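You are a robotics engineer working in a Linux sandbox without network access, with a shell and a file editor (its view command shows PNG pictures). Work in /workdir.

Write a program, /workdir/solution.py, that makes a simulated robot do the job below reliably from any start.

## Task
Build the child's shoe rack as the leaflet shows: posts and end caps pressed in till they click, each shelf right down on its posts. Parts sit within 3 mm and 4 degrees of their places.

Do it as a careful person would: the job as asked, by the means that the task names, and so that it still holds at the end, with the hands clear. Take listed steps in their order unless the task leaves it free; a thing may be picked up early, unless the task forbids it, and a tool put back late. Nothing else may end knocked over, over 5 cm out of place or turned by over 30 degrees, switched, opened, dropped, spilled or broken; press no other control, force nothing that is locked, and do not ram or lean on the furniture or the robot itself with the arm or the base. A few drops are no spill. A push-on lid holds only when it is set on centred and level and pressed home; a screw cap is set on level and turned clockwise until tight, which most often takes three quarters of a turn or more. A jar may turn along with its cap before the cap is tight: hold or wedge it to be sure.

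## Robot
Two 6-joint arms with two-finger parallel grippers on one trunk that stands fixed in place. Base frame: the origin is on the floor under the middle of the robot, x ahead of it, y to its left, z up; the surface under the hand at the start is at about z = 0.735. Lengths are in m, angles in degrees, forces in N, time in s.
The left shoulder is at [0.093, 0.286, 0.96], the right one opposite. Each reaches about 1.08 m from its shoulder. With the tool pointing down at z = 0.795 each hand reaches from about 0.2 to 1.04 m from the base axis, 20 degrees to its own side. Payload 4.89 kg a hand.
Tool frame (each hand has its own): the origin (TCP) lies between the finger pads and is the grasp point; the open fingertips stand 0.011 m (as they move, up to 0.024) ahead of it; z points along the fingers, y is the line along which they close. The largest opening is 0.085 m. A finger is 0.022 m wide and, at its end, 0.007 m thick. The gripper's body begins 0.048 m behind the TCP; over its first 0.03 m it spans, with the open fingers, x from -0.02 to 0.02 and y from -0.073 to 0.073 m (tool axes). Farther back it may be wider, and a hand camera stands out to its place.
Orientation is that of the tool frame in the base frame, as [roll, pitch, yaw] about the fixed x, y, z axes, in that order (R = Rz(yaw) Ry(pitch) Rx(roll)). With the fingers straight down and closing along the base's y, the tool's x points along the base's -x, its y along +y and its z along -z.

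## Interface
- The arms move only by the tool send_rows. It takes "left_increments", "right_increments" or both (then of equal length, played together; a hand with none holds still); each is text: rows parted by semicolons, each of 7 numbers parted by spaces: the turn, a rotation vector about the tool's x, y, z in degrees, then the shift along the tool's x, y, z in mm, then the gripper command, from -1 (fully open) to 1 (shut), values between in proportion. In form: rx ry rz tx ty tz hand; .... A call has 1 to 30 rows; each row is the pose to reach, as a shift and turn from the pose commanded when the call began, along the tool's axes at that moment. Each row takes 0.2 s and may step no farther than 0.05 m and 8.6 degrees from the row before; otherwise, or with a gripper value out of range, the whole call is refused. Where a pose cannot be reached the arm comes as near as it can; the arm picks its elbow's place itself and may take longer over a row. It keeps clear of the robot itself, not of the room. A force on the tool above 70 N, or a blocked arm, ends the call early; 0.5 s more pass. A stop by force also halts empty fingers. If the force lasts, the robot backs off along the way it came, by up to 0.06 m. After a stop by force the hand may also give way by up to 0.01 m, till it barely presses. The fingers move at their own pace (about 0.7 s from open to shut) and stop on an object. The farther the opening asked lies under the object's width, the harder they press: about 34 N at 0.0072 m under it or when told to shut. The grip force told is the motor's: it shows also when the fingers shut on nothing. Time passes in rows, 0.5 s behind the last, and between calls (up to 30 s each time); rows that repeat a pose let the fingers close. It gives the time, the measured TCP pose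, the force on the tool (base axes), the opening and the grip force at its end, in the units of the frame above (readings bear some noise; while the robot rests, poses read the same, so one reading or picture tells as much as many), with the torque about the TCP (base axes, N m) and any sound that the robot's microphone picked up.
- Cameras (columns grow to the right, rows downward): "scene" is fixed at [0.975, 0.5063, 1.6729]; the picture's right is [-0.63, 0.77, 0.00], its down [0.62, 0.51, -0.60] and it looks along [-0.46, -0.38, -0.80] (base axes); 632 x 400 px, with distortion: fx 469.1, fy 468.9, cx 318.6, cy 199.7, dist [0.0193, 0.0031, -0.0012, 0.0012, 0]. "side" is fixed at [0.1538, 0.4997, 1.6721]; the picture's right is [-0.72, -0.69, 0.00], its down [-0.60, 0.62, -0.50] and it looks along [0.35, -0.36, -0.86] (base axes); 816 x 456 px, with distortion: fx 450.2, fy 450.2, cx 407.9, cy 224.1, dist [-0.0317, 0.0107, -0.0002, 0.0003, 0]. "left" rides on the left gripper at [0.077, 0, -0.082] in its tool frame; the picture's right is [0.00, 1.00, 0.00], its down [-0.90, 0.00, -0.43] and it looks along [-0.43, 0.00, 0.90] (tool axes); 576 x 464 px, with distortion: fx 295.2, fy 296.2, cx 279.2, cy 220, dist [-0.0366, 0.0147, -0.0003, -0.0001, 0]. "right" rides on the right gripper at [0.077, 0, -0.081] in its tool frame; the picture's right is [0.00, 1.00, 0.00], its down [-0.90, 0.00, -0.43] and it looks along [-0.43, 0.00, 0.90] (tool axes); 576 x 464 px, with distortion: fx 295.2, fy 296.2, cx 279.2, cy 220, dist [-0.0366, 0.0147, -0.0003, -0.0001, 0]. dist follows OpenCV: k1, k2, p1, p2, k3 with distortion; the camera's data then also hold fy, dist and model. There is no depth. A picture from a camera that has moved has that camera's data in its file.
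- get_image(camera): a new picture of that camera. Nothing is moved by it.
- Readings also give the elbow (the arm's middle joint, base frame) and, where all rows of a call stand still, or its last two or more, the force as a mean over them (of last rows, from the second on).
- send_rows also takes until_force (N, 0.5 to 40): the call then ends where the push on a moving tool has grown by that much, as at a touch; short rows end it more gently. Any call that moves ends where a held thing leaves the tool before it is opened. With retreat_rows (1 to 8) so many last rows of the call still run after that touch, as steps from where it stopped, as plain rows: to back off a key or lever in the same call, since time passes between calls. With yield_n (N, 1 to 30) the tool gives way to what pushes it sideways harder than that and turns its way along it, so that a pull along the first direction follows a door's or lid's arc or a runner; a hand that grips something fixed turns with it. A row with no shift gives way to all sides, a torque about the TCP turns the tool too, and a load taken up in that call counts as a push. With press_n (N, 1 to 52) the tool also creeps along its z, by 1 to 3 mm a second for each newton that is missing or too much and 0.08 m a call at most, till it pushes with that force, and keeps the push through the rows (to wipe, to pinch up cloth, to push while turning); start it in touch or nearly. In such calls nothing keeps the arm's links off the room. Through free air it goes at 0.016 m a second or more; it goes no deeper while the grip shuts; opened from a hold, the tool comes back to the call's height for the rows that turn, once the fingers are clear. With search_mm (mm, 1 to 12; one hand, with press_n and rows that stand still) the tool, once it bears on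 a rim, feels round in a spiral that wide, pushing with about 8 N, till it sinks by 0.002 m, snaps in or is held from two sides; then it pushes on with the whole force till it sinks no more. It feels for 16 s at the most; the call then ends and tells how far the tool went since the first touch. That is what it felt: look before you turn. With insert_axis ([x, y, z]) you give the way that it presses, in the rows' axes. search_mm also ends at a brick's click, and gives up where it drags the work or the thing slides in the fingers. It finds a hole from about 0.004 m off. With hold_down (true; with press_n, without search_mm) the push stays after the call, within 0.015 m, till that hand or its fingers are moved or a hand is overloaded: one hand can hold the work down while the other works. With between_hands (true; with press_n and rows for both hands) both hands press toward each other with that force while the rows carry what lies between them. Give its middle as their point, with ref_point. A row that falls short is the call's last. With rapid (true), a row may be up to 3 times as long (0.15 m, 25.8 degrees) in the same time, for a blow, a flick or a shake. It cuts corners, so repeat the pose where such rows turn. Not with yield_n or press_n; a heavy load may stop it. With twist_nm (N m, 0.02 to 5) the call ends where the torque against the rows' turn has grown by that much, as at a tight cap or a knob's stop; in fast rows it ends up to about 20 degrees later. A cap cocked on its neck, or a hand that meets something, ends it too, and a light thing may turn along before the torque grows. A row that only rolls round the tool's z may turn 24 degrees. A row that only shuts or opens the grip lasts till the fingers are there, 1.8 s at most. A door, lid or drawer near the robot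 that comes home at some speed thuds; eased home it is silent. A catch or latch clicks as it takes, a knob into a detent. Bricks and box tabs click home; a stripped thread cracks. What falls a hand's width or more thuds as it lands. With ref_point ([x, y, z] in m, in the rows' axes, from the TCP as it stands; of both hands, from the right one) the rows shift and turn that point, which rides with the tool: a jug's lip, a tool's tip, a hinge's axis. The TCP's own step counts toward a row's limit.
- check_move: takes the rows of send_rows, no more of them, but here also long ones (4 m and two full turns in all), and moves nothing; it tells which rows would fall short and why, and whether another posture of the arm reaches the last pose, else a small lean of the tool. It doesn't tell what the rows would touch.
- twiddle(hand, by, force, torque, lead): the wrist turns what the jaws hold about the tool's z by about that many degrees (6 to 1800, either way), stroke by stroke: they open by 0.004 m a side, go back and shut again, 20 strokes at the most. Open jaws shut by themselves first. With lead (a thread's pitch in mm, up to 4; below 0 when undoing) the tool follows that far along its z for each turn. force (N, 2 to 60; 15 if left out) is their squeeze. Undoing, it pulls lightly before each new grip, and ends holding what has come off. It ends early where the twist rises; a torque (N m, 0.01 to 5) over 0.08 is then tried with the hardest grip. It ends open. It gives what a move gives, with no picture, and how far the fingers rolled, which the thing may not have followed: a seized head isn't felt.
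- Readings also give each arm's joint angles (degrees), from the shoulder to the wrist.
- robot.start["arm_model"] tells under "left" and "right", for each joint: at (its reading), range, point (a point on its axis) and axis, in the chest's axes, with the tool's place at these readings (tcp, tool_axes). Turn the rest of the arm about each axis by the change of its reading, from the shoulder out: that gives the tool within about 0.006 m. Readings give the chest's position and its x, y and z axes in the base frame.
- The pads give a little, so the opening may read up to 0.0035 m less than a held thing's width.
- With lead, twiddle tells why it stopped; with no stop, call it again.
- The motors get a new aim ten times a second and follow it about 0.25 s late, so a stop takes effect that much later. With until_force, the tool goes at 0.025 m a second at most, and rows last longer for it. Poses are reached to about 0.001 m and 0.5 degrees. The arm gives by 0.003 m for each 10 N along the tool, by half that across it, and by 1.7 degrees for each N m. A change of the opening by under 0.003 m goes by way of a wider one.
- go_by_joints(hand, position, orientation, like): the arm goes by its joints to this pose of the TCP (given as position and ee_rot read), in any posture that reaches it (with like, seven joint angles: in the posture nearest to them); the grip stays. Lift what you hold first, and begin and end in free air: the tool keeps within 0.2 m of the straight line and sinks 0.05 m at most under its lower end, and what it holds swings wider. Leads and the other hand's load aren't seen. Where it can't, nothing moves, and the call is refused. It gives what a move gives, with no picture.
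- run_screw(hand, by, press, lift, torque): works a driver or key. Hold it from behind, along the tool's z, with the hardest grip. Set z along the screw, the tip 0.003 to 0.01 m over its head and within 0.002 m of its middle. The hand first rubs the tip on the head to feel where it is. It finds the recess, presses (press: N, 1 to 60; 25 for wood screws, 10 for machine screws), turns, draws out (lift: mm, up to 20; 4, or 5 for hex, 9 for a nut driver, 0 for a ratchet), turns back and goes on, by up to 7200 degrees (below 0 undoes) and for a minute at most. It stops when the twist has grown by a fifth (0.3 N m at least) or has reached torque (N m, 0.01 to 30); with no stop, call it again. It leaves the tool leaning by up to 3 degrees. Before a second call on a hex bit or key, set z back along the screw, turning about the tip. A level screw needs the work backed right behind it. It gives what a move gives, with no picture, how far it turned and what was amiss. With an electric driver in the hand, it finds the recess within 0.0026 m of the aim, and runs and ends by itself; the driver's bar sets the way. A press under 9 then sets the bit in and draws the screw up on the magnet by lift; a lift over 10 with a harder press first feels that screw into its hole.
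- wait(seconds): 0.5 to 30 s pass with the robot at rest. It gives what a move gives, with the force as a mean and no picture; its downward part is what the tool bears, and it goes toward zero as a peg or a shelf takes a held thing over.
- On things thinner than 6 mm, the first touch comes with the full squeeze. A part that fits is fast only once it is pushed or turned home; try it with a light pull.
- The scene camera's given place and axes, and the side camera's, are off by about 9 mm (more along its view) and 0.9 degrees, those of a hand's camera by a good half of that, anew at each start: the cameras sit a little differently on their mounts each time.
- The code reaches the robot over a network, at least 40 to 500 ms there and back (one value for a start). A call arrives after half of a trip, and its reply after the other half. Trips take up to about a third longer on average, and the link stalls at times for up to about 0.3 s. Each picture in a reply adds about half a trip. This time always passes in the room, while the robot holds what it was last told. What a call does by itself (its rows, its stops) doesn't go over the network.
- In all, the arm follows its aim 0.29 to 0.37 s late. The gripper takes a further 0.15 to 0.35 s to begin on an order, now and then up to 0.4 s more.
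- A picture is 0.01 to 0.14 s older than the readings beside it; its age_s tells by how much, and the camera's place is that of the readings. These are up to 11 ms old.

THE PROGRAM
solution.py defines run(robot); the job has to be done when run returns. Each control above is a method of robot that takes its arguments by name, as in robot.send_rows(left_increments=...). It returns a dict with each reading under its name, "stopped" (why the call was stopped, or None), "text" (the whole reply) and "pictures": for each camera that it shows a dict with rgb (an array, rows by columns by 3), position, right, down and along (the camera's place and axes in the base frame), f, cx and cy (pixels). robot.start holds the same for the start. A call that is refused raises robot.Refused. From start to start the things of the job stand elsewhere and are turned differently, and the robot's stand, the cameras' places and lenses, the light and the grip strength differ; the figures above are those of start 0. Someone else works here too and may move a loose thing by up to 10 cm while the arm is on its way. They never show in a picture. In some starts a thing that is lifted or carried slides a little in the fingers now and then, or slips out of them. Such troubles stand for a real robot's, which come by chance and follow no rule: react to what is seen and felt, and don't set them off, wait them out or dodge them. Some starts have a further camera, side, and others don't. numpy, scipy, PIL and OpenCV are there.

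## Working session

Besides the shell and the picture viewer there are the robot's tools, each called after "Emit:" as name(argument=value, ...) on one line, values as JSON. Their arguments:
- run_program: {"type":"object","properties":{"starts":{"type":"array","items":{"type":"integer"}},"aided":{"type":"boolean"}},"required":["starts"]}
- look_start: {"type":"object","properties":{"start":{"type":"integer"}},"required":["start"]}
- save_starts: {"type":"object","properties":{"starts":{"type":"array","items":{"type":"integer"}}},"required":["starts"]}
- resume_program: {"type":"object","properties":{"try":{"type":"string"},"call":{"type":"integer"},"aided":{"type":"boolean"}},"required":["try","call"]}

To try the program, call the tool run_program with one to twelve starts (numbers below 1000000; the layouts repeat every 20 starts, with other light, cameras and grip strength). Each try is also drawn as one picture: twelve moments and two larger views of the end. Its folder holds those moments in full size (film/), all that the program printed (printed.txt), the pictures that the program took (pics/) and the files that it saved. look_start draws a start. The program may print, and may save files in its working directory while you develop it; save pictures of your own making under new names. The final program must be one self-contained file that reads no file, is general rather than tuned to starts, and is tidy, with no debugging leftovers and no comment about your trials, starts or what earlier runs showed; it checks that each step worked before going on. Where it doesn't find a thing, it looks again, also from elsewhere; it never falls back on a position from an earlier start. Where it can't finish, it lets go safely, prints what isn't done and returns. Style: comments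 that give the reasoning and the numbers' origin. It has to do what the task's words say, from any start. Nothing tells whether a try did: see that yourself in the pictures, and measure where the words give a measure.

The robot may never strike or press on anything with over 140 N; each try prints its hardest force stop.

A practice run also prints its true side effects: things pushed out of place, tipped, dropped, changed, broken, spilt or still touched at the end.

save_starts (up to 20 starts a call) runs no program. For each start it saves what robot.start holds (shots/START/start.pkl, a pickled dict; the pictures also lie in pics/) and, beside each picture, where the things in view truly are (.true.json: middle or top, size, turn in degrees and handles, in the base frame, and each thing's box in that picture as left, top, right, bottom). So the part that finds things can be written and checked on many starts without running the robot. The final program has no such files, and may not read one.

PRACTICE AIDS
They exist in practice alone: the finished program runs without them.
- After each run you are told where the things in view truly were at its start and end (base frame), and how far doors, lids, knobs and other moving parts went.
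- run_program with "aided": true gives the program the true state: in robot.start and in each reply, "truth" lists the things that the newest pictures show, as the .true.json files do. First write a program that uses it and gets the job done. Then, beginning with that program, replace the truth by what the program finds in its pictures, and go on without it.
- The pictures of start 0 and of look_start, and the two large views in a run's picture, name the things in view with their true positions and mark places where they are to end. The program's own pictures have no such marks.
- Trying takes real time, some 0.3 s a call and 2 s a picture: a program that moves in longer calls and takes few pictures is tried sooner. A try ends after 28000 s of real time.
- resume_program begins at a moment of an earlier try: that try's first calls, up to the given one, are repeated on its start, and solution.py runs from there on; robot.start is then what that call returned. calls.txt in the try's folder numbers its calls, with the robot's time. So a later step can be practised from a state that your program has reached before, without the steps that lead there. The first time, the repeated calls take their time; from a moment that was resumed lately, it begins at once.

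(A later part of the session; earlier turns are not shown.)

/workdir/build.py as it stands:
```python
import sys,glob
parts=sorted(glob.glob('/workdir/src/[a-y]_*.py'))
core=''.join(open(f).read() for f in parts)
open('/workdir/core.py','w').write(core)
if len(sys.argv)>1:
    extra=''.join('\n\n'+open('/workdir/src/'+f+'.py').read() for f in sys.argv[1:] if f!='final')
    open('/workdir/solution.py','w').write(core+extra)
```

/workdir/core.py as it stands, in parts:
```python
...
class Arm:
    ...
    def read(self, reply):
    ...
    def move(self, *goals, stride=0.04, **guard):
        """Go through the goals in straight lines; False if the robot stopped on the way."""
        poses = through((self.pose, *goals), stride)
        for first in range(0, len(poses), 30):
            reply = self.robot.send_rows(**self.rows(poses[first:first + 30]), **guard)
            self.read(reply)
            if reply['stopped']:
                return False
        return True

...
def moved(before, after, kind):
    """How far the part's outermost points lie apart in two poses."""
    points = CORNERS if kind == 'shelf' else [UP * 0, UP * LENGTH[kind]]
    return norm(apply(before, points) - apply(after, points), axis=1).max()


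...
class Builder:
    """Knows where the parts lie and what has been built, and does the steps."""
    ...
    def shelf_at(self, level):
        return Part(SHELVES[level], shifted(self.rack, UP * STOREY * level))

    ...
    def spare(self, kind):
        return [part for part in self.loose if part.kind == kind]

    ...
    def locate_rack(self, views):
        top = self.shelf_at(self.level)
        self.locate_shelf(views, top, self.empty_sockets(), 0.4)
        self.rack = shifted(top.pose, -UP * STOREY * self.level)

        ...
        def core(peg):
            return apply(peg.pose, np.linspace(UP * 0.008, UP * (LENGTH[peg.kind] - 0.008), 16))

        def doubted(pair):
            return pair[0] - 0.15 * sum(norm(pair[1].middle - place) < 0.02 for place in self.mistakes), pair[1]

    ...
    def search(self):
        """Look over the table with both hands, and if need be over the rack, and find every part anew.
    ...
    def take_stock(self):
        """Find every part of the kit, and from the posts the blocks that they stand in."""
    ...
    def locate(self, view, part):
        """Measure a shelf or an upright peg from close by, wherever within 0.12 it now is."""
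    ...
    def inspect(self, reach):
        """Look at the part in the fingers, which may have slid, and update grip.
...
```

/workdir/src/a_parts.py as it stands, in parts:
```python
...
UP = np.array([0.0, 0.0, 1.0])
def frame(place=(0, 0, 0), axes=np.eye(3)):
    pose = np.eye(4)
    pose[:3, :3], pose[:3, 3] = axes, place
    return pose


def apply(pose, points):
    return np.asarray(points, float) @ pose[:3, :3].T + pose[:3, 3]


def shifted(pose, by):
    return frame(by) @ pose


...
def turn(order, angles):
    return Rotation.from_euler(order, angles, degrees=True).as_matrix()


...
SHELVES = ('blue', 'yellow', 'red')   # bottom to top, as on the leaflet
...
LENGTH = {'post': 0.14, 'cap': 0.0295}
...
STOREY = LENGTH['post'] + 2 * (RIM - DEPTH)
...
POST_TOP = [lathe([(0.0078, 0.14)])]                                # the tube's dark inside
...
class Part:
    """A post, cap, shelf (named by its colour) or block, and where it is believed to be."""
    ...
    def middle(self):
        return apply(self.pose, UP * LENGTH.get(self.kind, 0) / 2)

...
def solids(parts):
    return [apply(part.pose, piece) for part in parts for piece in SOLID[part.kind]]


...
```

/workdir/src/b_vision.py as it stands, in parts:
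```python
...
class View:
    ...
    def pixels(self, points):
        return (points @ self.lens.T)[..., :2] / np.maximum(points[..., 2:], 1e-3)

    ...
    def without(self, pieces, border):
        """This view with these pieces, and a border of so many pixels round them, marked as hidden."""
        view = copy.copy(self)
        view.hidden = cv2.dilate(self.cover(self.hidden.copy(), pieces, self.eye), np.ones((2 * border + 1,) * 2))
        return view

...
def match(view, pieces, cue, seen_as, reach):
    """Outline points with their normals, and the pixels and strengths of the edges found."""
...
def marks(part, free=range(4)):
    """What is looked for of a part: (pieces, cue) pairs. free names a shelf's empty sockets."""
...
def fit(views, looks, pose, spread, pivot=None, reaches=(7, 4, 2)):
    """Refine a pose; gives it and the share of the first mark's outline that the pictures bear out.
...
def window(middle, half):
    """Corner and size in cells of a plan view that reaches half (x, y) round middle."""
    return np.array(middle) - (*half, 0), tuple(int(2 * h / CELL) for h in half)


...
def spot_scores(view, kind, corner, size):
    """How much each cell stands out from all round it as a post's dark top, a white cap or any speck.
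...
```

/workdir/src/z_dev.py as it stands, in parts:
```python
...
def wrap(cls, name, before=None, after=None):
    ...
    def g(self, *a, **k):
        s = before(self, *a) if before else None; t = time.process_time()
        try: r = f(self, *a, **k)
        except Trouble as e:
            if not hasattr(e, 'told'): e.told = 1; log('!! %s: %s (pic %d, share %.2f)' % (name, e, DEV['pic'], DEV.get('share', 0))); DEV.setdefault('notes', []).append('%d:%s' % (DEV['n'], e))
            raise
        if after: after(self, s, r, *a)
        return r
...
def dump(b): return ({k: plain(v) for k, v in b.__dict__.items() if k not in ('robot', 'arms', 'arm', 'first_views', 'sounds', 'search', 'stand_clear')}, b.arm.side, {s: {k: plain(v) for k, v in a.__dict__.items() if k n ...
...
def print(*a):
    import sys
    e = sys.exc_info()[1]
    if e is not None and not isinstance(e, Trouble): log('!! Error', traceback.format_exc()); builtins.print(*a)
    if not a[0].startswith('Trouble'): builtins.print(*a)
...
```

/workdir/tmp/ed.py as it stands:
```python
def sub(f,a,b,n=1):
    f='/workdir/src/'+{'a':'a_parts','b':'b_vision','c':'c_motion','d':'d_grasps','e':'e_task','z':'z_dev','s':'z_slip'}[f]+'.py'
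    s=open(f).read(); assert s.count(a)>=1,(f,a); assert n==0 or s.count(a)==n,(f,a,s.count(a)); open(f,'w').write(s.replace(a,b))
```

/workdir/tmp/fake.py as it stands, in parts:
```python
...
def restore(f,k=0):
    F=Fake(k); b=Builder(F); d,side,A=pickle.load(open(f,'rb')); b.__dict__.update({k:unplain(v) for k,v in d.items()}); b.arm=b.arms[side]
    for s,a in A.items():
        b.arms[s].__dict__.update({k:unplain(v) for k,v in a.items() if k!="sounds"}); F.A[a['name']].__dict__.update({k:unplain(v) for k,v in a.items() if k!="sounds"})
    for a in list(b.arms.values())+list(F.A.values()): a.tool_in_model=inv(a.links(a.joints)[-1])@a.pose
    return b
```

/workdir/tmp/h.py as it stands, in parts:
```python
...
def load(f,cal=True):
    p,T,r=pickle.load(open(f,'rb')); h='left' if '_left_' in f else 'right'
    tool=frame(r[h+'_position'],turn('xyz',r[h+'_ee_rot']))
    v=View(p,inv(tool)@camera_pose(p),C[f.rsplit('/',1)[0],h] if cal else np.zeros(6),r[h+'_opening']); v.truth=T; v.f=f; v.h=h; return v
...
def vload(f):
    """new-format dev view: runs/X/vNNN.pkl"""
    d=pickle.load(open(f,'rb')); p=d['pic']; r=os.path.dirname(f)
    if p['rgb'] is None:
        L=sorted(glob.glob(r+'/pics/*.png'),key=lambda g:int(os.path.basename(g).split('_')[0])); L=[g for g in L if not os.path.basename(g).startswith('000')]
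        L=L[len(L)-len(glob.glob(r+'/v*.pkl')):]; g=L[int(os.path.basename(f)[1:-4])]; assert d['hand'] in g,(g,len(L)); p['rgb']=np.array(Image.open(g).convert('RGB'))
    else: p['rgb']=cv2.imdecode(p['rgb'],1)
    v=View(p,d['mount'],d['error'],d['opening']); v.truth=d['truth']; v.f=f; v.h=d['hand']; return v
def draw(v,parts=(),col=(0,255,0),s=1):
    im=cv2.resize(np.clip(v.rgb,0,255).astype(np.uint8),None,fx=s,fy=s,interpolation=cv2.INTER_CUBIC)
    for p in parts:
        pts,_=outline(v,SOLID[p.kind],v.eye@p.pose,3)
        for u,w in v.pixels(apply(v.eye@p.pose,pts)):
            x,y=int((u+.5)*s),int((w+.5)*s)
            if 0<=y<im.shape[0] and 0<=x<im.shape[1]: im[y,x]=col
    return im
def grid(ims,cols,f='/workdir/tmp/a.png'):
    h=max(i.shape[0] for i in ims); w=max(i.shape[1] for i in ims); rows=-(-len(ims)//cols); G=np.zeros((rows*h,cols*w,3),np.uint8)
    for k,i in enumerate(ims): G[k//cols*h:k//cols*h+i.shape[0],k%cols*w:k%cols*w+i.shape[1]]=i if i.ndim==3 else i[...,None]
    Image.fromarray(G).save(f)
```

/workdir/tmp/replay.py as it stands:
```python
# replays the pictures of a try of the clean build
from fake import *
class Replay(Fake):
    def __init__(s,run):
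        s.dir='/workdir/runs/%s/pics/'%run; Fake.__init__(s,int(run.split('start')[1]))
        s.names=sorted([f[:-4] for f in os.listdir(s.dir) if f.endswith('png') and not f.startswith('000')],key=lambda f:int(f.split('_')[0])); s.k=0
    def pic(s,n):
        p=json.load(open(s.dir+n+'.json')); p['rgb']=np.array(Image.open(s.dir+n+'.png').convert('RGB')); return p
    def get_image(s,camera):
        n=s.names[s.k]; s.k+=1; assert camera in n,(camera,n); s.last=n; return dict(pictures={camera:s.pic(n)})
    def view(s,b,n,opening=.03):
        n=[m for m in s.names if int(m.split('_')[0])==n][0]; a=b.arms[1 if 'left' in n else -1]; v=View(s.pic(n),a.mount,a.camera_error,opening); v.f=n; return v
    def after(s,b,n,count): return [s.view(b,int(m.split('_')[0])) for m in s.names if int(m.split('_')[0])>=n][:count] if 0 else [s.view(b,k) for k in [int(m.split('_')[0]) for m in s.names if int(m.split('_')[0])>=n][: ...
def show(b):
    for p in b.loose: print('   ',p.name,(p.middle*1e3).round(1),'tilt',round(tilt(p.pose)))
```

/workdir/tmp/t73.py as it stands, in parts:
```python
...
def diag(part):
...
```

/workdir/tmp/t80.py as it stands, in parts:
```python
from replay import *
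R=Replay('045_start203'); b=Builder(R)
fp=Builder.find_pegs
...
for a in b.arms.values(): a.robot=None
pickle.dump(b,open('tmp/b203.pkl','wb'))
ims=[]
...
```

View /workdir/tmp/a.png

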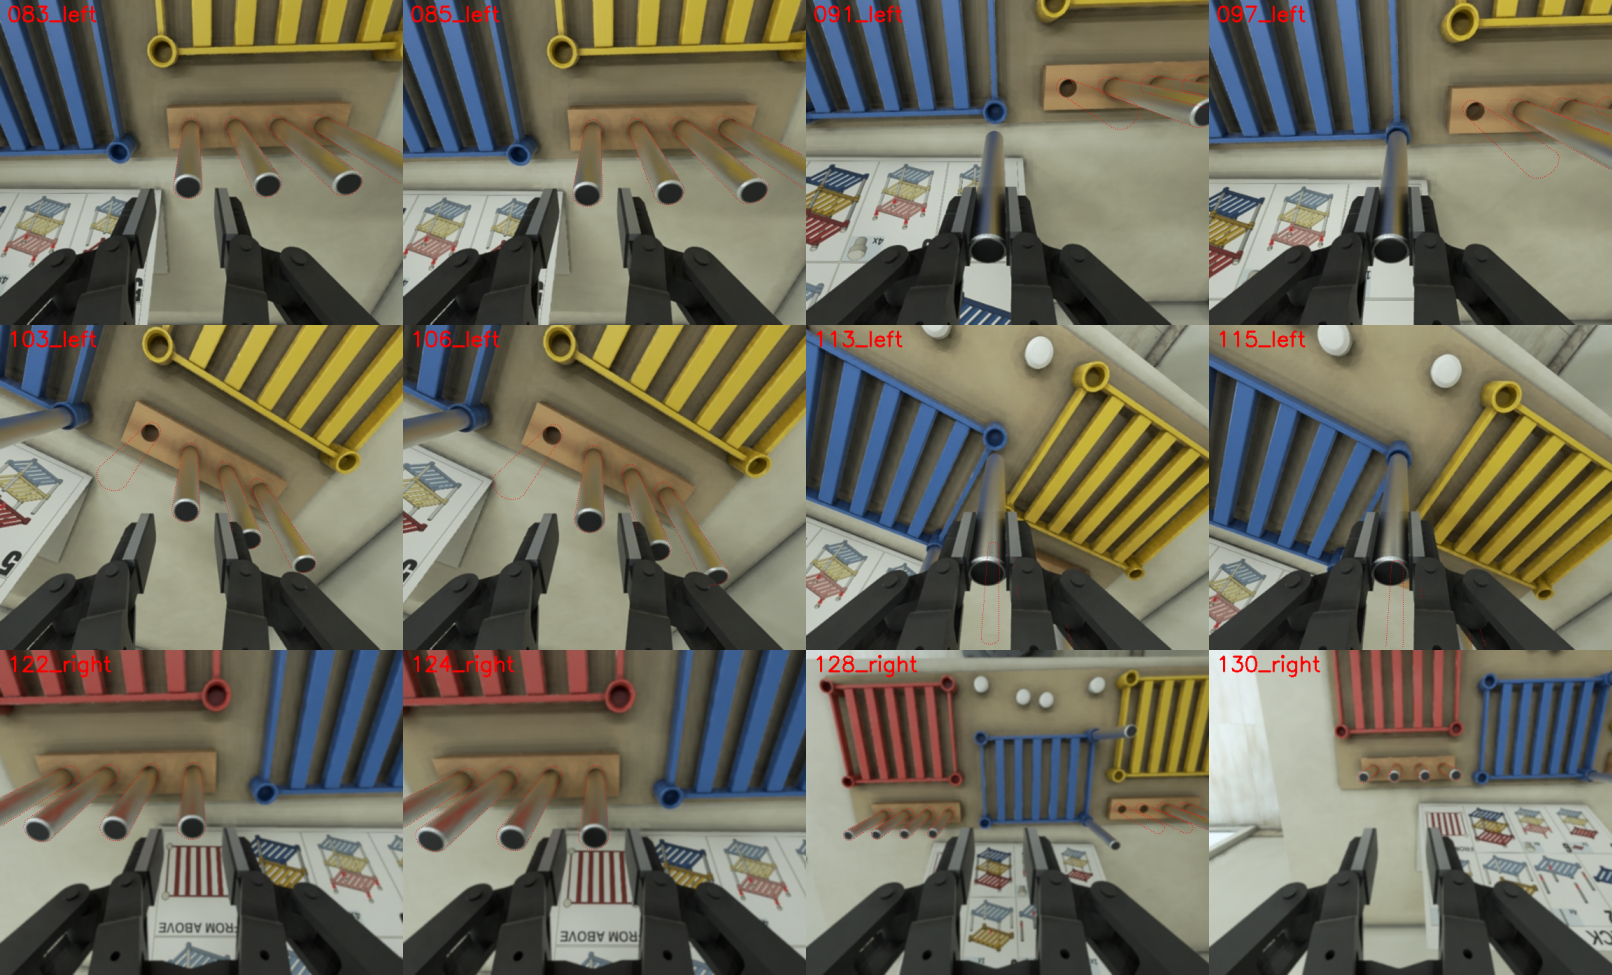

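```bash
cd /workdir && cat > tmp/t81.py <<'E'
from replay import *
R=Replay('045_start203'); b=pickle.load(open('tmp/b203.pkl','rb')); ims=[]
for n in (83,122,124,130,128,45,47,23):
    v=R.view(b,n,.036 if n in(83,122,124) else .03)
    P=sorted(b.spare('post'),key=lambda p:abs(p.middle[1]-(.256 if 'left' in v.f else -.157)))[:2]
    for p in P:
        pose,s=fit([v],marks(p)[:1],p.pose,(0.004, 0.004, 0.0005, 0.01, 0.01, 0.01))
        pts,nr,goal,st=match(v,POST_TOP,'dark',v.eye@pose,2); miss=np.sum((goal-v.pixels(apply(v.eye@pose,pts)))*nr,1)
        corner,size=window(apply(p.pose,UP*.14),(.01,.01)); sc=spot_scores(v,'post',*window(apply(p.pose,UP*.14),(.03,.03)))
        print(v.f,'share %.2f'%s,'d',(pose-p.pose)[:3,3]*1e3,'miss mean %.2f sd %.2f'%(miss.mean(),miss.std()),'strength %.3f'%np.median(st),'spot %.2f'%np.nanmax(sc[12:18,12:18]))
        c=v.pixels(apply(v.eye@pose,UP*.14)).astype(int); H=25; S=8
        im=cv2.copyMakeBorder(np.clip(v.rgb,0,255).astype(np.uint8),99,99,99,99,0)[c[1]+99-H:c[1]+99+H,c[0]+99-H:c[0]+99+H]; im=cv2.resize(im,None,fx=S//2,fy=S//2,interpolation=cv2.INTER_CUBIC)
        for q,col in ((v.pixels(apply(v.eye@pose,pts)),(0,255,0)),(goal,(255,0,0))):
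            for u,w in (q-c+H+.5)*(S//2): cv2.circle(im,(int(u),int(w)),0,col,-1)
        cv2.putText(im,v.f,(2,12),0,.4,(0,255,0)); ims.append(im)
grid(ims,8)
E
tmp/r tmp/t81.py 2>&1 | grep -v Warn
```

```text
083_left share 1.00 d [-0.46  0.2   0.16] miss mean 0.15 sd 0.20 strength 0.434 spot 1.33
083_left share 0.98 d [-0.05  0.11 -0.05] miss mean -0.04 sd 0.30 strength 0.432 spot 1.28
122_right share 0.88 d [-0.15  0.72 -0.29] miss mean -0.38 sd 0.19 strength 0.384 spot 1.23
122_right share 0.98 d [ 0.13  0.84 -0.37] miss mean -0.54 sd 0.16 strength 0.341 spot 1.26
124_right share 0.59 d [-0.28  0.87 -0.3 ] miss mean -0.64 sd 0.28 strength 0.419 spot 1.46
124_right share 0.61 d [ 0.03  1.15 -0.3 ] miss mean -0.65 sd 0.34 strength 0.351 spot 1.30
130_right share 0.95 d [ 0.48  0.04 -0.02] miss mean -0.65 sd 0.21 strength 0.282 spot 0.83
130_right share 0.80 d [ 0.76 -0.39 -0.02] miss mean -0.83 sd 0.21 strength 0.271 spot 0.67
128_right share 0.89 d [ 0.51  0.86 -0.02] miss mean -0.59 sd 0.08 strength 0.331 spot 0.85
128_right share 0.89 d [ 0.71  0.86 -0.02] miss mean -0.58 sd 0.12 strength 0.346 spot 0.86
045_right share 1.00 d [ 0.17  0.75 -0.02] miss mean -0.62 sd 0.04 strength 0.351 spot 0.90
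045_right share 0.94 d [ 0.54  0.63 -0.02] miss mean -0.59 sd 0.19 strength 0.329 spot 0.88
047_right share 0.70 d [ 1.03 -0.41 -0.02] miss mean -0.74 sd 0.38 strength 0.267 spot 0.84
047_right share 0.75 d [ 0.72 -0.14 -0.02] miss mean -0.85 sd 0.21 strength 0.279 spot 0.78
023_left share 0.95 d [-0.05  0.13 -0.02] miss mean -0.28 sd 0.11 strength 0.440 spot 0.89
023_left share 0.95 d [-0.35 -0.17 -0.02] miss mean -0.29 sd 0.15 strength 0.398 spot 0.73
```

View /workdir/tmp/a.png

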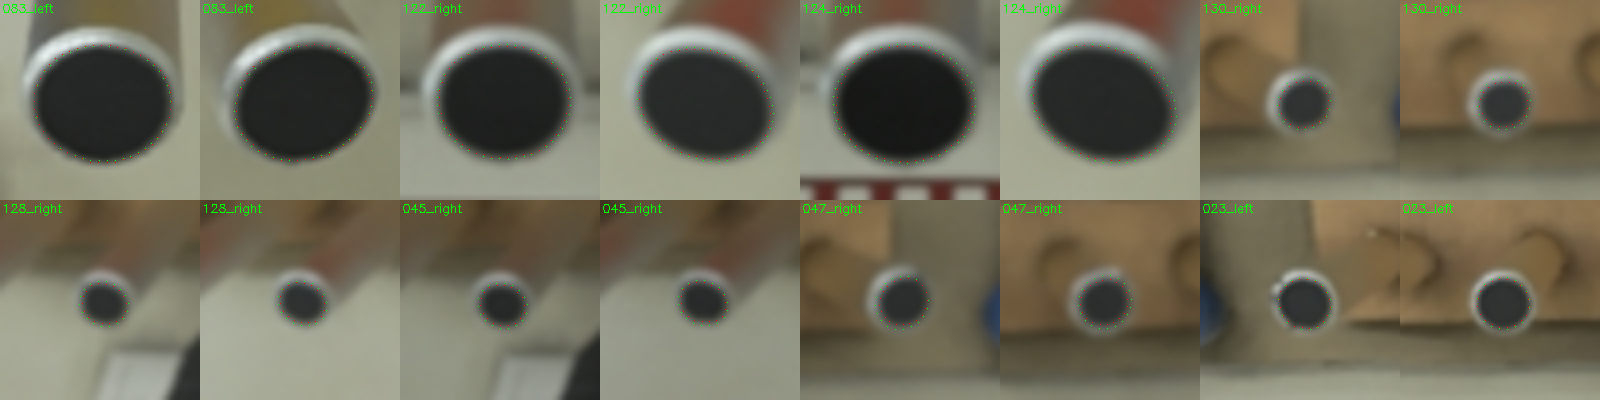

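```bash
cd /workdir && cat > tmp/t82.py <<'E'
from h import *
def blur_of(rgb):
    g=rgb.astype(np.float32).mean(-1)
    def grad(s): 
        q=cv2.GaussianBlur(g,(0,0),s); return np.hypot(*np.gradient(q))
    a,b=grad(.5),grad(2.5); m=(b>np.percentile(b,97))&(a>=cv2.dilate(a,np.ones((3,3)))*.9); m[:280]=0
    r=np.median(a[m]/b[m])**2
    return np.sqrt(max((2.5**2-r*.25)/(r-1),0))
def noise_of(rgb):
    g=rgb.astype(np.float32).mean(-1); d=g-cv2.blur(g,(3,3)); return np.median(abs(d))*1.48
out=[]
seen=set()
for d in sorted(glob.glob('runs/*'))+sorted(glob.glob('shots/*')):
    k=d.split('start')[-1].split('/')[-1]
    if k in seen or not os.path.exists(d+'/pics/000_left.png') or not k.isdigit(): continue
    seen.add(k)
    for h in('left','right'):
        im=np.array(Image.open(d+'/pics/000_%s.png'%h).convert('RGB')); out.append((blur_of(im),noise_of(im),im.mean(),k+h[0]))
A=np.array([o[:3] for o in out]); print(len(A)); 
for c in range(3): print(np.percentile(A[:,c],[0,10,25,50,75,90,97,100]))
print([(round(o[0],2),o[3]) for o in sorted(out)[-14:]]); print([(round(o[0],2),o[3]) for o in out if o[3][:3] in('200','203','207')])
E
tmp/r tmp/t82.py | sed 's/np.float[0-9]*//g'
```

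```text
128
[0.42 0.53 0.61 0.71 0.82 0.92 0.99 1.19]
[0.77 0.88 0.88 0.99 1.04 1.15 1.26 1.53]
[ 85.12  97.46 104.54 112.02 121.56 128.74 137.88 203.06]
[((0.91), '208r'), ((0.92), '25l'), ((0.93), '69r'), ((0.94), '2r'), ((0.94), '88r'), ((0.96), '8l'), ((0.96), '12l'), ((0.96), '58r'), ((0.97), '13r'), ((0.98), '24l'), ((1.03), '38l'), ((1.1), '11r'), ((1.1), '203r'), ((1.19), '202l')]
[((0.72), '200l'), ((0.65), '200r'), ((0.58), '203l'), ((1.1), '203r'), ((0.73), '207l'), ((0.64), '207r')]
```

```bash
cd /workdir && cat > tmp/t83.py <<'E'
from replay import *
np.set_printoptions(precision=0)
for n in ('124_right','083_left'):
    im=np.array(Image.open('runs/045_start203/pics/%s.png'%n).convert('RGB')).astype(float).mean(-1)
    for row in (330,350):
        g=im[row-1:row+2].mean(0); d=np.diff(g); k=400+np.argmax(abs(d[400:500])) if 0 else np.argmax(abs(d[20:200]))+20
        p=g[k-6:k+8]; print(n,row,p,'\n   d',np.diff(p),'\n   lin d',np.diff((p/255)**2.2*1000))
E
tmp/r tmp/t83.py
```

```text
124_right 330 [173. 171. 171. 170. 167. 149. 114.  74.  50.  44.  44.  44.  44.  44.] 
   d [ -1.  -1.  -0.  -3. -18. -35. -40. -24.  -6.   0.  -1.   0.  -0.] 
   lin d [  -8.   -4.   -2.  -14.  -88. -139. -104.  -37.   -7.    0.   -1.    0.   -0.]
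124_right 350 [178. 178. 176. 174. 165. 149. 124.  95.  68.  53.  47.  45.  46.  46.] 
   d [  0.  -2.  -2.  -8. -17. -25. -29. -27. -15.  -6.  -1.   1.   0.] 
   lin d [   2.  -11.  -13.  -43.  -80. -100.  -92.  -59.  -24.   -7.   -2.    1.    0.]
083_left 330 [119. 123. 125. 110. 139. 149. 102.  42.  29.  32.  33.  32.  33.  31.] 
   d [  4.   2. -15.  30.   9. -46. -60. -13.   3.   1.  -0.   1.  -2.] 
   lin d [  13.    6.  -51.  108.   41. -170. -115.  -11.    2.    0.   -0.    1.   -1.]
083_left 350 [165. 143. 105.  82.  92.  90. 120. 180. 196. 194. 193. 194. 193. 194.] 
   d [-22. -38. -23.  10.  -2.  30.  60.  16.  -2.  -1.   1.  -1.   0.] 
   lin d [-106. -139.  -59.   25.   -6.   89.  275.   96.  -11.   -7.    6.   -5.    3.]
```

```bash
cd /workdir; cat > tmp/blur.py <<'E'
# stress test: close measurements of logged tries, as they are and blurred to a total sigma
from fake import *
import re,core
TOTAL=[None,1.1,1.4]
def blur_of(rgb):
    g=rgb.astype(np.float32).mean(-1)
    def grad(s): return np.hypot(*np.gradient(cv2.GaussianBlur(g,(0,0),s)))
    a,b=grad(.5),grad(2.5); m=(b>np.percentile(b,97))&(a>=cv2.dilate(a,np.ones((3,3)))*.9); m[:280]=0
    r=np.median(a[m]/b[m])**2
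    return np.sqrt(max((2.5**2-r*.25)/(r-1),0))
def bload(run,k,total,S={}):
    v=vload('runs/%s/v%03d.pkl'%(run,k))
    if total:
        if (run,v.h) not in S: S[run,v.h]=blur_of(np.array(Image.open('runs/%s/pics/000_%s.png'%(run,v.h)).convert('RGB')))
        s=np.sqrt(max(total**2-S[run,v.h]**2,.01)); rng=np.random.default_rng(k)
        v.rgb=cv2.GaussianBlur(v.rgb,(0,0),s)+cv2.GaussianBlur(rng.normal(0,1.8,v.rgb.shape).astype(np.float32),(0,0),.7)
    return v
SH={}; _fit=core.fit
def sfit(*a,**k): r=_fit(*a,**k); SH['s']=r[1]; return r
core.fit=sfit
def main(runs):
    R={}
    for run in runs:
        n=None; rng=np.random.default_rng(0)
        for l in open('runs/%s/log.txt'%run):
            m=re.search(r'#(\d+) == (\w+)',l)
            if m: n,tag=int(m[1]),m[2]
            m=re.search(r'(locate|held|rack) p(\d+) .*?(post|cap|blue|yellow|red) \[(.*?)\] yaw (\S+) tilt (\S+)',l)
            if not m or tag not in('fit_peg','fit_shelf') or float(m[6])>5: continue
            mid=np.array(m[4].split(),float)/1e3; name=m[3]; kind='shelf' if name in SHELVES else name
            pose=frame(mid-UP*LENGTH.get(kind,0)/2,turn('z',float(m[5]))); off=rng.normal(0,.001,3)*(1,1,0); base=None
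            for total in TOTAL:
                b=restore('runs/%s/s%03d.pkl'%(run,n)); v=bload(run,int(m[2]),total); a=b.arm=b.arms[1 if v.h=='left' else -1]; ok=True
                try:
                    if m[1]=='locate':
                        p=min([p for p in b.loose if p.name==name],key=lambda p:norm(p.middle-mid)); p.pose=shifted(pose,off); b.locate(v,p); got=p.pose
                    elif m[1]=='held':
                        a.load=Part(name,pose); a.grip=inv(v.tool)@pose; a.look=lambda:v; a.move=lambda *x:0; b.inspect(3); got=a.load.pose
                    else:
                        b.rack=shifted(pose,off-UP*STOREY*b.level); b.locate_rack([v.without(solids([HELD]),2) if tag=='fit_peg' else v]); got=b.shelf_at(b.level).pose
                except Trouble: ok=False; got=pose
                if m[1]=='held' and total is None: HELD=a.load
                e=moved(got,pose,kind)*1e3 if kind!='shelf' else min(moved(got,pose@frame(axes=turn('z',t)),kind) for t in(0,180))*1e3
                R.setdefault((m[1],kind,total),[]).append((SH['s'],e,ok))
    return R
if sys.argv[0].endswith('blur.py'):
    if sys.argv[1]=='show':
        R={}
        for f in sys.argv[2:]:
            for k,v in pickle.load(open(f,'rb')).items(): R.setdefault(k,[]).extend(v)
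        for k in sorted(R,key=lambda k:(k[:2],k[2] or 0)):
            A=np.array(R[k]); print('%-6s %-5s %-4s n%3d fail %2d share min/10/50'%(*k,len(A),(1-A[:,2]).sum()),np.percentile(A[:,0],[0,10,50]),'moved 50/90/max',np.percentile(A[:,1],[50,90,100]))
    else: pickle.dump(main(sys.argv[2:]),open(sys.argv[1],'wb'))
E
cat > tmp/rblur.sh <<'E'
export OMP_NUM_THREADS=1 OPENBLAS_NUM_THREADS=1
tmp/r tmp/blur.py tmp/o1.pkl 042_start42 042_start43 & tmp/r tmp/blur.py tmp/o2.pkl 042_start55 042_start59; wait; tmp/r tmp/blur.py show tmp/o1.pkl tmp/o2.pkl
E
time bash tmp/rblur.sh
```

```text
held   cap   None n 32 fail  0 share min/10/50 [0.68 0.73 0.84] moved 50/90/max [0.18 0.38 1.26]
held   cap   1.1  n 32 fail  0 share min/10/50 [0.65 0.7  0.78] moved 50/90/max [0.26 0.67 1.22]
held   cap   1.4  n 32 fail  0 share min/10/50 [0.61 0.65 0.76] moved 50/90/max [0.3  0.83 1.24]
held   post  None n 64 fail  0 share min/10/50 [0.52 0.75 0.89] moved 50/90/max [0.45 0.94 1.31]
held   post  1.1  n 64 fail  0 share min/10/50 [0.53 0.74 0.88] moved 50/90/max [0.61 1.05 1.33]
held   post  1.4  n 64 fail  0 share min/10/50 [0.47 0.65 0.86] moved 50/90/max [0.87 1.37 1.6 ]
held   shelf None n 16 fail  0 share min/10/50 [0.81 0.83 0.89] moved 50/90/max [0.5  0.82 0.95]
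held   shelf 1.1  n 16 fail  0 share min/10/50 [0.77 0.79 0.84] moved 50/90/max [0.5  0.88 1.04]
held   shelf 1.4  n 16 fail  0 share min/10/50 [0.73 0.74 0.79] moved 50/90/max [0.55 0.99 1.16]
locate cap   None n 32 fail  0 share min/10/50 [0.86 0.89 0.93] moved 50/90/max [0.12 0.49 0.64]
locate cap   1.1  n 32 fail  0 share min/10/50 [0.82 0.86 0.91] moved 50/90/max [0.12 0.48 0.61]
locate cap   1.4  n 32 fail  0 share min/10/50 [0.82 0.84 0.9 ] moved 50/90/max [0.21 0.59 0.72]
locate post  None n 64 fail  0 share min/10/50 [0.8  0.9  0.98] moved 50/90/max [0.17 0.32 0.39]
locate post  1.1  n 64 fail  0 share min/10/50 [0.8  0.9  0.96] moved 50/90/max [0.15 0.36 0.52]
locate post  1.4  n 64 fail  1 share min/10/50 [0.56 0.82 0.96] moved 50/90/max [0.22 0.43 0.58]
locate shelf None n 24 fail  0 share min/10/50 [0.78 0.8  0.85] moved 50/90/max [0.1  0.18 2.46]
locate shelf 1.1  n 24 fail  0 share min/10/50 [0.64 0.76 0.81] moved 50/90/max [0.15 0.26 2.5 ]
locate shelf 1.4  n 24 fail  0 share min/10/50 [0.63 0.73 0.79] moved 50/90/max [0.22 0.42 2.46]
rack   shelf None n 64 fail  3 share min/10/50 [0.36 0.43 0.87] moved 50/90/max [0.13 0.21 0.88]
rack   shelf 1.1  n 64 fail  0 share min/10/50 [0.43 0.49 0.86] moved 50/90/max [0.21 0.51 1.15]
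rack   shelf 1.4  n 64 fail  1 share min/10/50 [0.41 0.49 0.83] moved 50/90/max [0.3  0.76 1.39]
real	1m45.912s
user	3m25.105s
sys	0m1.171s
```

```bash
cd /workdir && python3 - <<'E'
s=open('tmp/blur.py').read()
s=s.replace("if tag=='fit_peg' else v]","if HK==m[2] else v]").replace("HELD=a.load","HELD=a.load; HK=m[2]").replace("n=None; rng","n=HK=None; rng")
open('tmp/blur.py','w').write(s)
E
cat > tmp/e1.py <<'E'
from ed import sub
sub('b','''    if cue == 'any':
        slope = norm(np.gradient(np.log(colours + 8), 0.5, axis=1), axis=2) / np.sqrt(3)
    else:
''','''    if cue == 'any':
        slope = norm(np.gradient(np.log(colours + 8), 0.5, axis=1), axis=2) / np.sqrt(3)
    elif cue == 'dark':   # from black to bright steel, a blurred edge would be drawn right out of reach
        slope = np.gradient(colours.max(-1), 0.5, axis=1) / (colours.max(-1).mean(1, keepdims=True) + 8)
    else:
''')
E
tmp/r tmp/e1.py; python3 build.py; tmp/r tmp/t81.py 2>&1 | grep -v Warn; cat > tmp/t84.py <<'E'
from blur import *
for run in ('042_start42','042_start55','042_start59'):
  for total in (None,1.4):
    out={}
    for l in open('runs/%s/log.txt'%run):
        m=re.search(r'(locate|held) p(\d+) .*?post \[(.*?)\]',l)
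        if not m: continue
        v=bload(run,int(m[2]),total); pose=frame(np.array(m[3].split(),float)/1e3-UP*.07)
        pose,s=fit([v],[(POST_TOP,'dark')],pose,(.004,.004,.0001,.01,.01,.01),reaches=(4,2))
        pts,nr,goal,st=match(v,POST_TOP,'dark',v.eye@pose,2); P=apply(v.eye@pose,pts); miss=np.sum((goal-v.pixels(P))*nr,1)
        out.setdefault(m[1],[]).append((np.median(miss),np.median(miss)*P[:,2].mean()/295*1e3,s))
    print(run,total,{k:np.median(a,0) for k,a in out.items()})
E
tmp/r tmp/t84.py
```

```text
083_left share 1.00 d [-0.5   0.2   0.31] miss mean 0.27 sd 0.15 strength 0.406 spot 1.33
083_left share 1.00 d [-0.19  0.06  0.11] miss mean 0.11 sd 0.26 strength 0.372 spot 1.28
122_right share 1.00 d [-0.21  0.68 -0.16] miss mean -0.15 sd 0.19 strength 0.308 spot 1.23
122_right share 1.00 d [ 0.04  0.84 -0.36] miss mean -0.37 sd 0.14 strength 0.293 spot 1.26
124_right share 1.00 d [-0.19  0.75 -0.32] miss mean -0.26 sd 0.18 strength 0.329 spot 1.46
124_right share 0.92 d [ 0.01  1.05 -0.41] miss mean -0.43 sd 0.29 strength 0.293 spot 1.30
130_right share 1.00 d [ 0.76  0.08 -0.02] miss mean -0.64 sd 0.12 strength 0.277 spot 0.83
130_right share 0.65 d [ 0.08 -0.25 -0.02] miss mean -0.85 sd 0.57 strength 0.241 spot 0.67
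128_right share 1.00 d [ 0.61  0.9  -0.02] miss mean -0.53 sd 0.10 strength 0.287 spot 0.85
128_right share 1.00 d [ 0.67  0.78 -0.02] miss mean -0.51 sd 0.06 strength 0.287 spot 0.86
045_right share 1.00 d [ 0.21  0.76 -0.02] miss mean -0.60 sd 0.06 strength 0.300 spot 0.90
045_right share 1.00 d [ 0.39  0.78 -0.02] miss mean -0.53 sd 0.11 strength 0.284 spot 0.88
047_right share 1.00 d [ 0.64  0.17 -0.02] miss mean -0.72 sd 0.12 strength 0.248 spot 0.84
047_right share 0.80 d [ 0.71 -0.15 -0.02] miss mean -0.85 sd 0.21 strength 0.271 spot 0.78
023_left share 1.00 d [-0.12  0.1  -0.02] miss mean -0.28 sd 0.11 strength 0.422 spot 0.89
023_left share 1.00 d [-0.26 -0.14 -0.02] miss mean -0.28 sd 0.13 strength 0.419 spot 0.73
042_start42 None {'locate': array([0.23, 0.1 , 1.  ]), 'held': array([0.18, 0.06, 0.85])}
042_start42 1.4 {'locate': array([0.1 , 0.04, 1.  ]), 'held': array([0.12, 0.04, 0.92])}
042_start55 None {'locate': array([0.21, 0.1 , 0.99]), 'held': array([0.09, 0.03, 0.89])}
042_start55 1.4 {'locate': array([0.09, 0.04, 1.  ]), 'held': array([0.05, 0.02, 0.92])}
042_start59 None {'locate': array([0.3 , 0.14, 0.99]), 'held': array([0.13, 0.04, 0.79])}
042_start59 1.4 {'locate': array([0.17, 0.08, 1.  ]), 'held': array([0.13, 0.04, 0.83])}
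```

```bash
cd /workdir && cat > tmp/e1.py <<'E'
from ed import sub
sub('e','''        def doubted(pair):
            return pair[0] - 0.15 * sum(norm(pair[1].middle - place) < 0.02 for place in self.mistakes), pair[1]

        for rating, part in sorted(map(doubted, rated), key=lambda pair: -pair[0]):
''','''        rated = [(rating - self.doubt_about(part), part) for rating, part in rated]
        for rating, part in sorted(rated, key=lambda pair: -pair[0]):
''')
sub('e','''    def add_best(self''','''    def doubt_about(self, peg):
        """What recent mistakes at its place take off a find's rating. They lapse: the close look may have erred."""
        return 0.15 * min(sum(norm(peg.middle - place) < 0.02 for place in self.mistakes[-5:]), 2)

    def add_best(self''')
sub('e','''            if share > 0.65:
                part.pose = frame(pose[:3, 3])
''','''            if share > 0.65 - self.doubt_about(part):   # found here again despite the doubt, it needs less proof
                part.pose = frame(pose[:3, 3])
''')
E
tmp/r tmp/e1.py; python3 build.py; cat runs/045_start207/printed.txt; awk '{print $1, $2, $4, $5,$6,$7,$8}' runs/045_start207/calls.txt | sed -n '50,130p' | tr -s ' ' | sed 's/send_rows/s/; s/get_image/I/' | tr '\n' ';' | cut -c1-1500; echo; ls runs/045_start207/pics/*.png | xargs -n1 basename | sed 's/_left.png/l/; s/_right.png/r/' | tr '\n' ' '; echo; ls runs/045_start200/pics/*.png | xargs -n1 basename | sed 's/_left.png/l/; s/_right.png/r/' | tr '\n' ' '
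```

```text
Trouble: the fingers met something on their way to the post.
The shoe rack is built.
50 74.2 s ;51 74.4 I ;52 76.5 s ;53 77.4 s ;54 78.4 s ;55 79.3 s ;56 79.5 I ;57 82.8 s ;58 84.1 s ;59 85.5 s ;60 87.5 s ;61 87.7 I ;62 88.9 s ;63 89.0 I ;64 91.5 s ;65 93.7 s ;66 95.7 s ;67 95.8 I ;68 98.1 s ;69 98.3 I ;70 100.3 s ;71 100.4 I ;72 102.5 s ;73 102.7 I ;74 105.1 s ;75 107.5 s ;76 107.7 I ;77 109.9 s ;78 110.1 I ;79 112.1 s ;80 112.4 I ;81 115.3 s ;82 115.5 I ;83 124.3 s ;84 124.4 I ;85 125.9 s ;86 126.1 I ;87 128.8 s ;88 130.3 s ;89 131.7 s ;90 133.5 s ;91 133.6 I ;92 135.6 s ;93 136.5 s ;94 136.7 I ;95 140.0 s ;96 141.3 s ;97 142.7 s ;98 144.9 s ;99 145.1 I ;100 146.2 s ;101 147.1 s ;102 147.4 I ;103 150.1 s ;104 151.6 s ;105 152.9 s ;106 156.7 s ;107 156.9 I ;108 159.0 s ;109 160.0 s ;110 161.1 s ;111 162.0 s ;112 162.2 I ;113 165.3 s ;114 166.9 s ;115 168.2 s ;116 170.8 s ;117 173.5 s ;118 173.6 I ;119 174.9 s ;120 175.8 s ;121 176.0 I ;122 178.7 s ;123 180.3 s ;124 181.6 s ;125 185.4 s ;126 185.5 I ;127 187.7 s ;128 188.6 s ;129 189.6 s ;130 190.5 s ;

000l 000r 000_scene.png 000_side.png 006l 008l 011l 013l 016l 018l 021l 023l 025l 028l 031r 034r 036r 039r 041r 044r 046r 048r 051r 054r 056r 062r 068r 074r 077r 082r 084r 086r 089r 092l 095l 097l 099l 102l 104l 110l 113l 119l 122l 129l 134l 141r 145r 151r 156r 163l 166l 168l 171l 177l 185l 192l 194l 197l 203l 205l 210l 215l 220l 225l 231r 233r 239r 244r 250r 252r 258r 263r 268r 270r 273r 275r 281r 287r 293r 295r 300r 306r 309r 322r 327r 333r 339r 353l 356l 363l 366l 378l 380l 386l 393l 
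000l 000r 000_scene.png 000_side.png 006l 008l 011l 013l 016l 018l 021l 023l 025l 028l 032r 035r 037r 040r 042r 045r 047r 050r 052r 055r 058r 065r 071r 077r 081r 087r 090r 098l 100l 106l 110l 116l 118l 124l 128l 134l 136l 138l 140l 146l 151l 158l 160l 162l 168l 172l 177l 180l 185l 188l 194r 196r 202r 206r 211r 213r 219r 222r 228r 230r 232r 235r 242r 244r 251r 253r 255r 262r 266r 279r 281r 288r 291r 303l 307l 309l 311l 313l 316r 318r 320r 322r 326l 328l 334l 337l 348l 351l 358l 362l 
```

```bash
cd /workdir && cat > tmp/t85.py <<'E'
from replay import *
ims=[]
for run,ns in (('045_start207',(54,56,74,77,82,84)),('045_start200',(291,303,307))):
    R=Replay(run); b=Builder(R)
    try: b.take_stock()
    except AssertionError as e: print('diverged',e)
    print(run,R.last,[a.camera_error*1e3 for a in b.arms.values()]); 
    if '207' in run: show(b)
    else: print([p.middle*1e3 for p in b.spare('cap')])
    for n in ns:
        v=R.view(b,n,.036); print(v.f,v.tool[:3,3]*1e3,np.round(Rotation.from_matrix(v.tool[:3,:3]@np.diag([-1.,1,-1])).as_euler('xyz',degrees=True),1))
        im=draw(v,b.spare('post' if '207' in run else 'cap'),(255,0,0)); cv2.putText(im,v.f,(10,30),0,1,(255,0,0),2); ims.append(cv2.resize(im,None,fx=.8,fy=.8,interpolation=cv2.INTER_AREA))
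grid(ims,3)
E
tmp/r tmp/t85.py
```

```text
045_start207 051_right [array([-3.63,  1.73, -2.2 ,  4.23,  8.46,  7.15]), array([-3.45,  3.94,  3.77, -8.12,  0.73,  4.27])]
    yellow [496.7 344.6 761.1] tilt 0
    red [ 497.5 -261.8  761.8] tilt 0
    post [ 676.  -217.2  816.6] tilt 0
    post [ 676.1 -165.3  816.6] tilt 0
    post [ 676.3 -269.   816.7] tilt 0
    post [675.3 353.1 816.4] tilt 0
    post [675.6 249.  816.5] tilt 0
    post [ 677.  -322.2  814.5] tilt 0
    post [675.5 301.  816.6] tilt 0
    post [675.2 405.4 816.1] tilt 0
    cap [411.3 146.8 757.7] tilt 0
    cap [427.2  71.7 757.7] tilt 0
    cap [416.5 -86.3 757.7] tilt 0
    cap [427.4  11.8 757.7] tilt 0
054_right [ 674.25 -165.31  922.94] [ 0.1 -0.1 -0.3]
056_right [ 676.23 -164.53  911.81] [ 0.1 -0.2 -0.2]
074_right [ 677.5  -217.57  919.52] [0.2 0.2 0.2]
077_right [ 676.19 -216.01  911.39] [-0.5 -0.1 -0.3]
082_right [ 582.08  -38.2  1142.58] [ 0.1 10.1  0.2]
084_right [ 687.3  -256.84 1143.78] [ 0.1  9.8 -0.3]
045_start200 052_right [array([ 3.63,  0.88,  0.26, -1.92, -0.72,  7.84]), array([ 0.67, -0.37,  5.36,  2.37,  0.93,  6.31])]
[array([427.1 ,  61.13, 757.26]), array([427.25, 121.4 , 757.26]), array([447.96, 216.21, 757.26]), array([427.71,   1.28, 757.26])]
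291_right [ 504.34  -30.34 1112.39] [-0.1  0.  30.3]
303_left [442.75 218.41 824.67] [  0.2 -24.6   0.1]
307_left [ 584.25  171.35 1145.29] [-0.1 10.   0.1]
```

View /workdir/tmp/a.png

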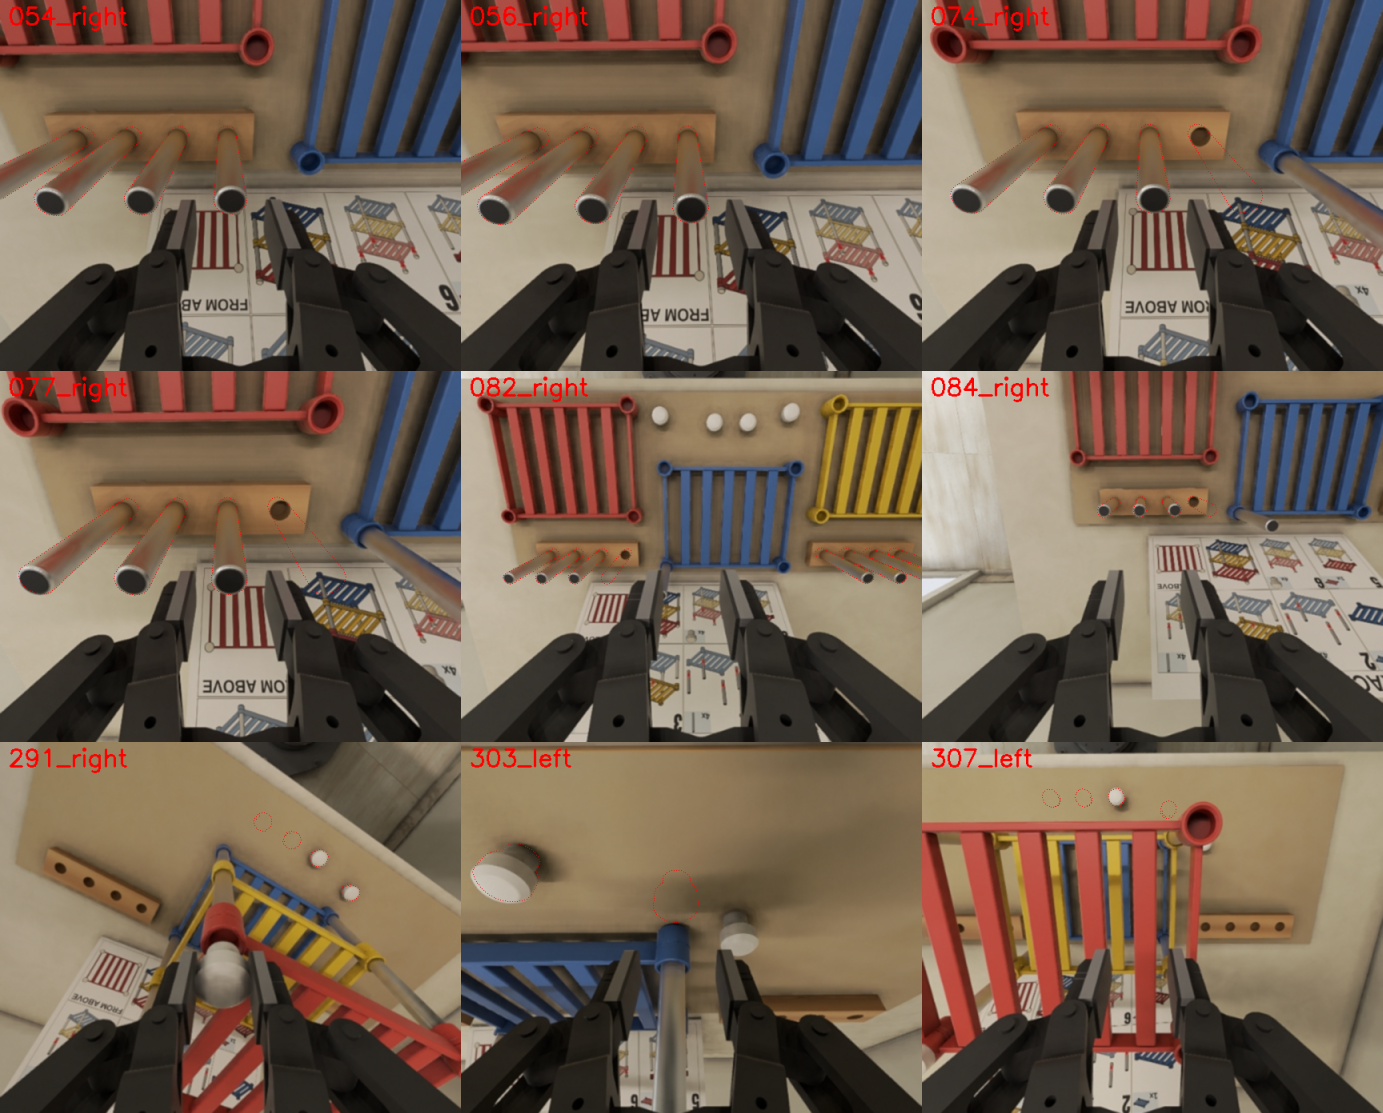

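```bash
cd /workdir && grep get_image runs/045_start207/calls.txt | sed -n '20,26p'; cat > solution.py <<'E'
def run(robot):
    s = robot.start
    print({k: s.get(k) for k in ('time_s', 'right_position', 'right_force', 'right_opening', 'stopped', 'heard')})
E
```

```text
44 65.6 s get_image
46 67.0 s get_image
51 74.4 s get_image
56 79.5 s get_image
61 87.7 s get_image
63 89.0 s get_image
67 95.8 s get_image
```

Emit:
resume_program(try="045_start207", call=64)

```text
start 207: the program ran to its end; ended at 92 s after 0 calls; force stops 0; side effects: none; picture: runs/047_start207/film.png
truly, at the start (base frame, m): blue rack shelf middle [0.602, 0.042, 0.761], turned -90.0 degrees; yellow rack shelf middle [0.497, 0.345, 0.761], turned -90.0 degrees; red rack shelf middle [0.497, -0.261, 0.761], turned -90.0 degrees; steel post middle [0.675, 0.405, 0.817], turned -90.0 degrees; steel post middle [0.675, 0.353, 0.817], turned -90.0 degrees; steel post middle [0.675, 0.301, 0.817], turned -90.0 degrees; steel post middle [0.675, 0.249, 0.817], turned -90.0 degrees; steel post middle [0.675, -0.165, 0.817], turned -90.0 degrees; steel post middle [0.675, -0.217, 0.817], turned -90.0 degrees; steel post middle [0.675, -0.269, 0.817], turned -90.0 degrees; steel post middle [0.675, -0.321, 0.817], turned -90.0 degrees; end cap middle [0.411, 0.147, 0.758], turned 6.0 degrees; end cap middle [0.427, 0.072, 0.758], turned -90.0 degrees; end cap middle [0.427, 0.012, 0.758], turned -90.0 degrees; end cap middle [0.416, -0.085, 0.758], turned 81.0 degrees; post block middle [0.675, 0.327, 0.754], turned -90.0 degrees
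truly, at the end (base frame, m): blue rack shelf middle [0.601, 0.042, 0.761], turned -90.0 degrees; yellow rack shelf middle [0.497, 0.345, 0.761], turned -90.0 degrees; red rack shelf middle [0.497, -0.261, 0.761], turned -90.0 degrees; steel post middle [0.675, 0.405, 0.817], turned -90.0 degrees; steel post middle [0.675, 0.353, 0.817], turned -90.0 degrees; steel post middle [0.675, 0.301, 0.817], turned -90.0 degrees; steel post middle [0.675, 0.249, 0.817], turned -90.0 degrees; steel post middle [0.697, -0.079, 0.833], turned -90.0 degrees; steel post middle [0.675, -0.217, 0.817], turned -90.0 degrees; steel post middle [0.675, -0.269, 0.817], turned -90.0 degrees; steel post middle [0.675, -0.321, 0.817], turned -90.0 degrees; end cap middle [0.411, 0.147, 0.758], turned 6.0 degrees; end cap middle [0.427, 0.072, 0.758], turned -90.0 degrees; end cap middle [0.427, 0.012, 0.758], turned -90.0 degrees; end cap middle [0.416, -0.085, 0.758], turned 81.0 degrees; post block middle [0.675, -0.243, 0.754], turned -90.0 degrees
{'time_s': 91.5, 'right_position': [0.6762, -0.2172, 0.8744], 'right_force': [0.7, -0.4, -0.1], 'right_opening': 0.0365, 'stopped': None, 'heard': None}
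```

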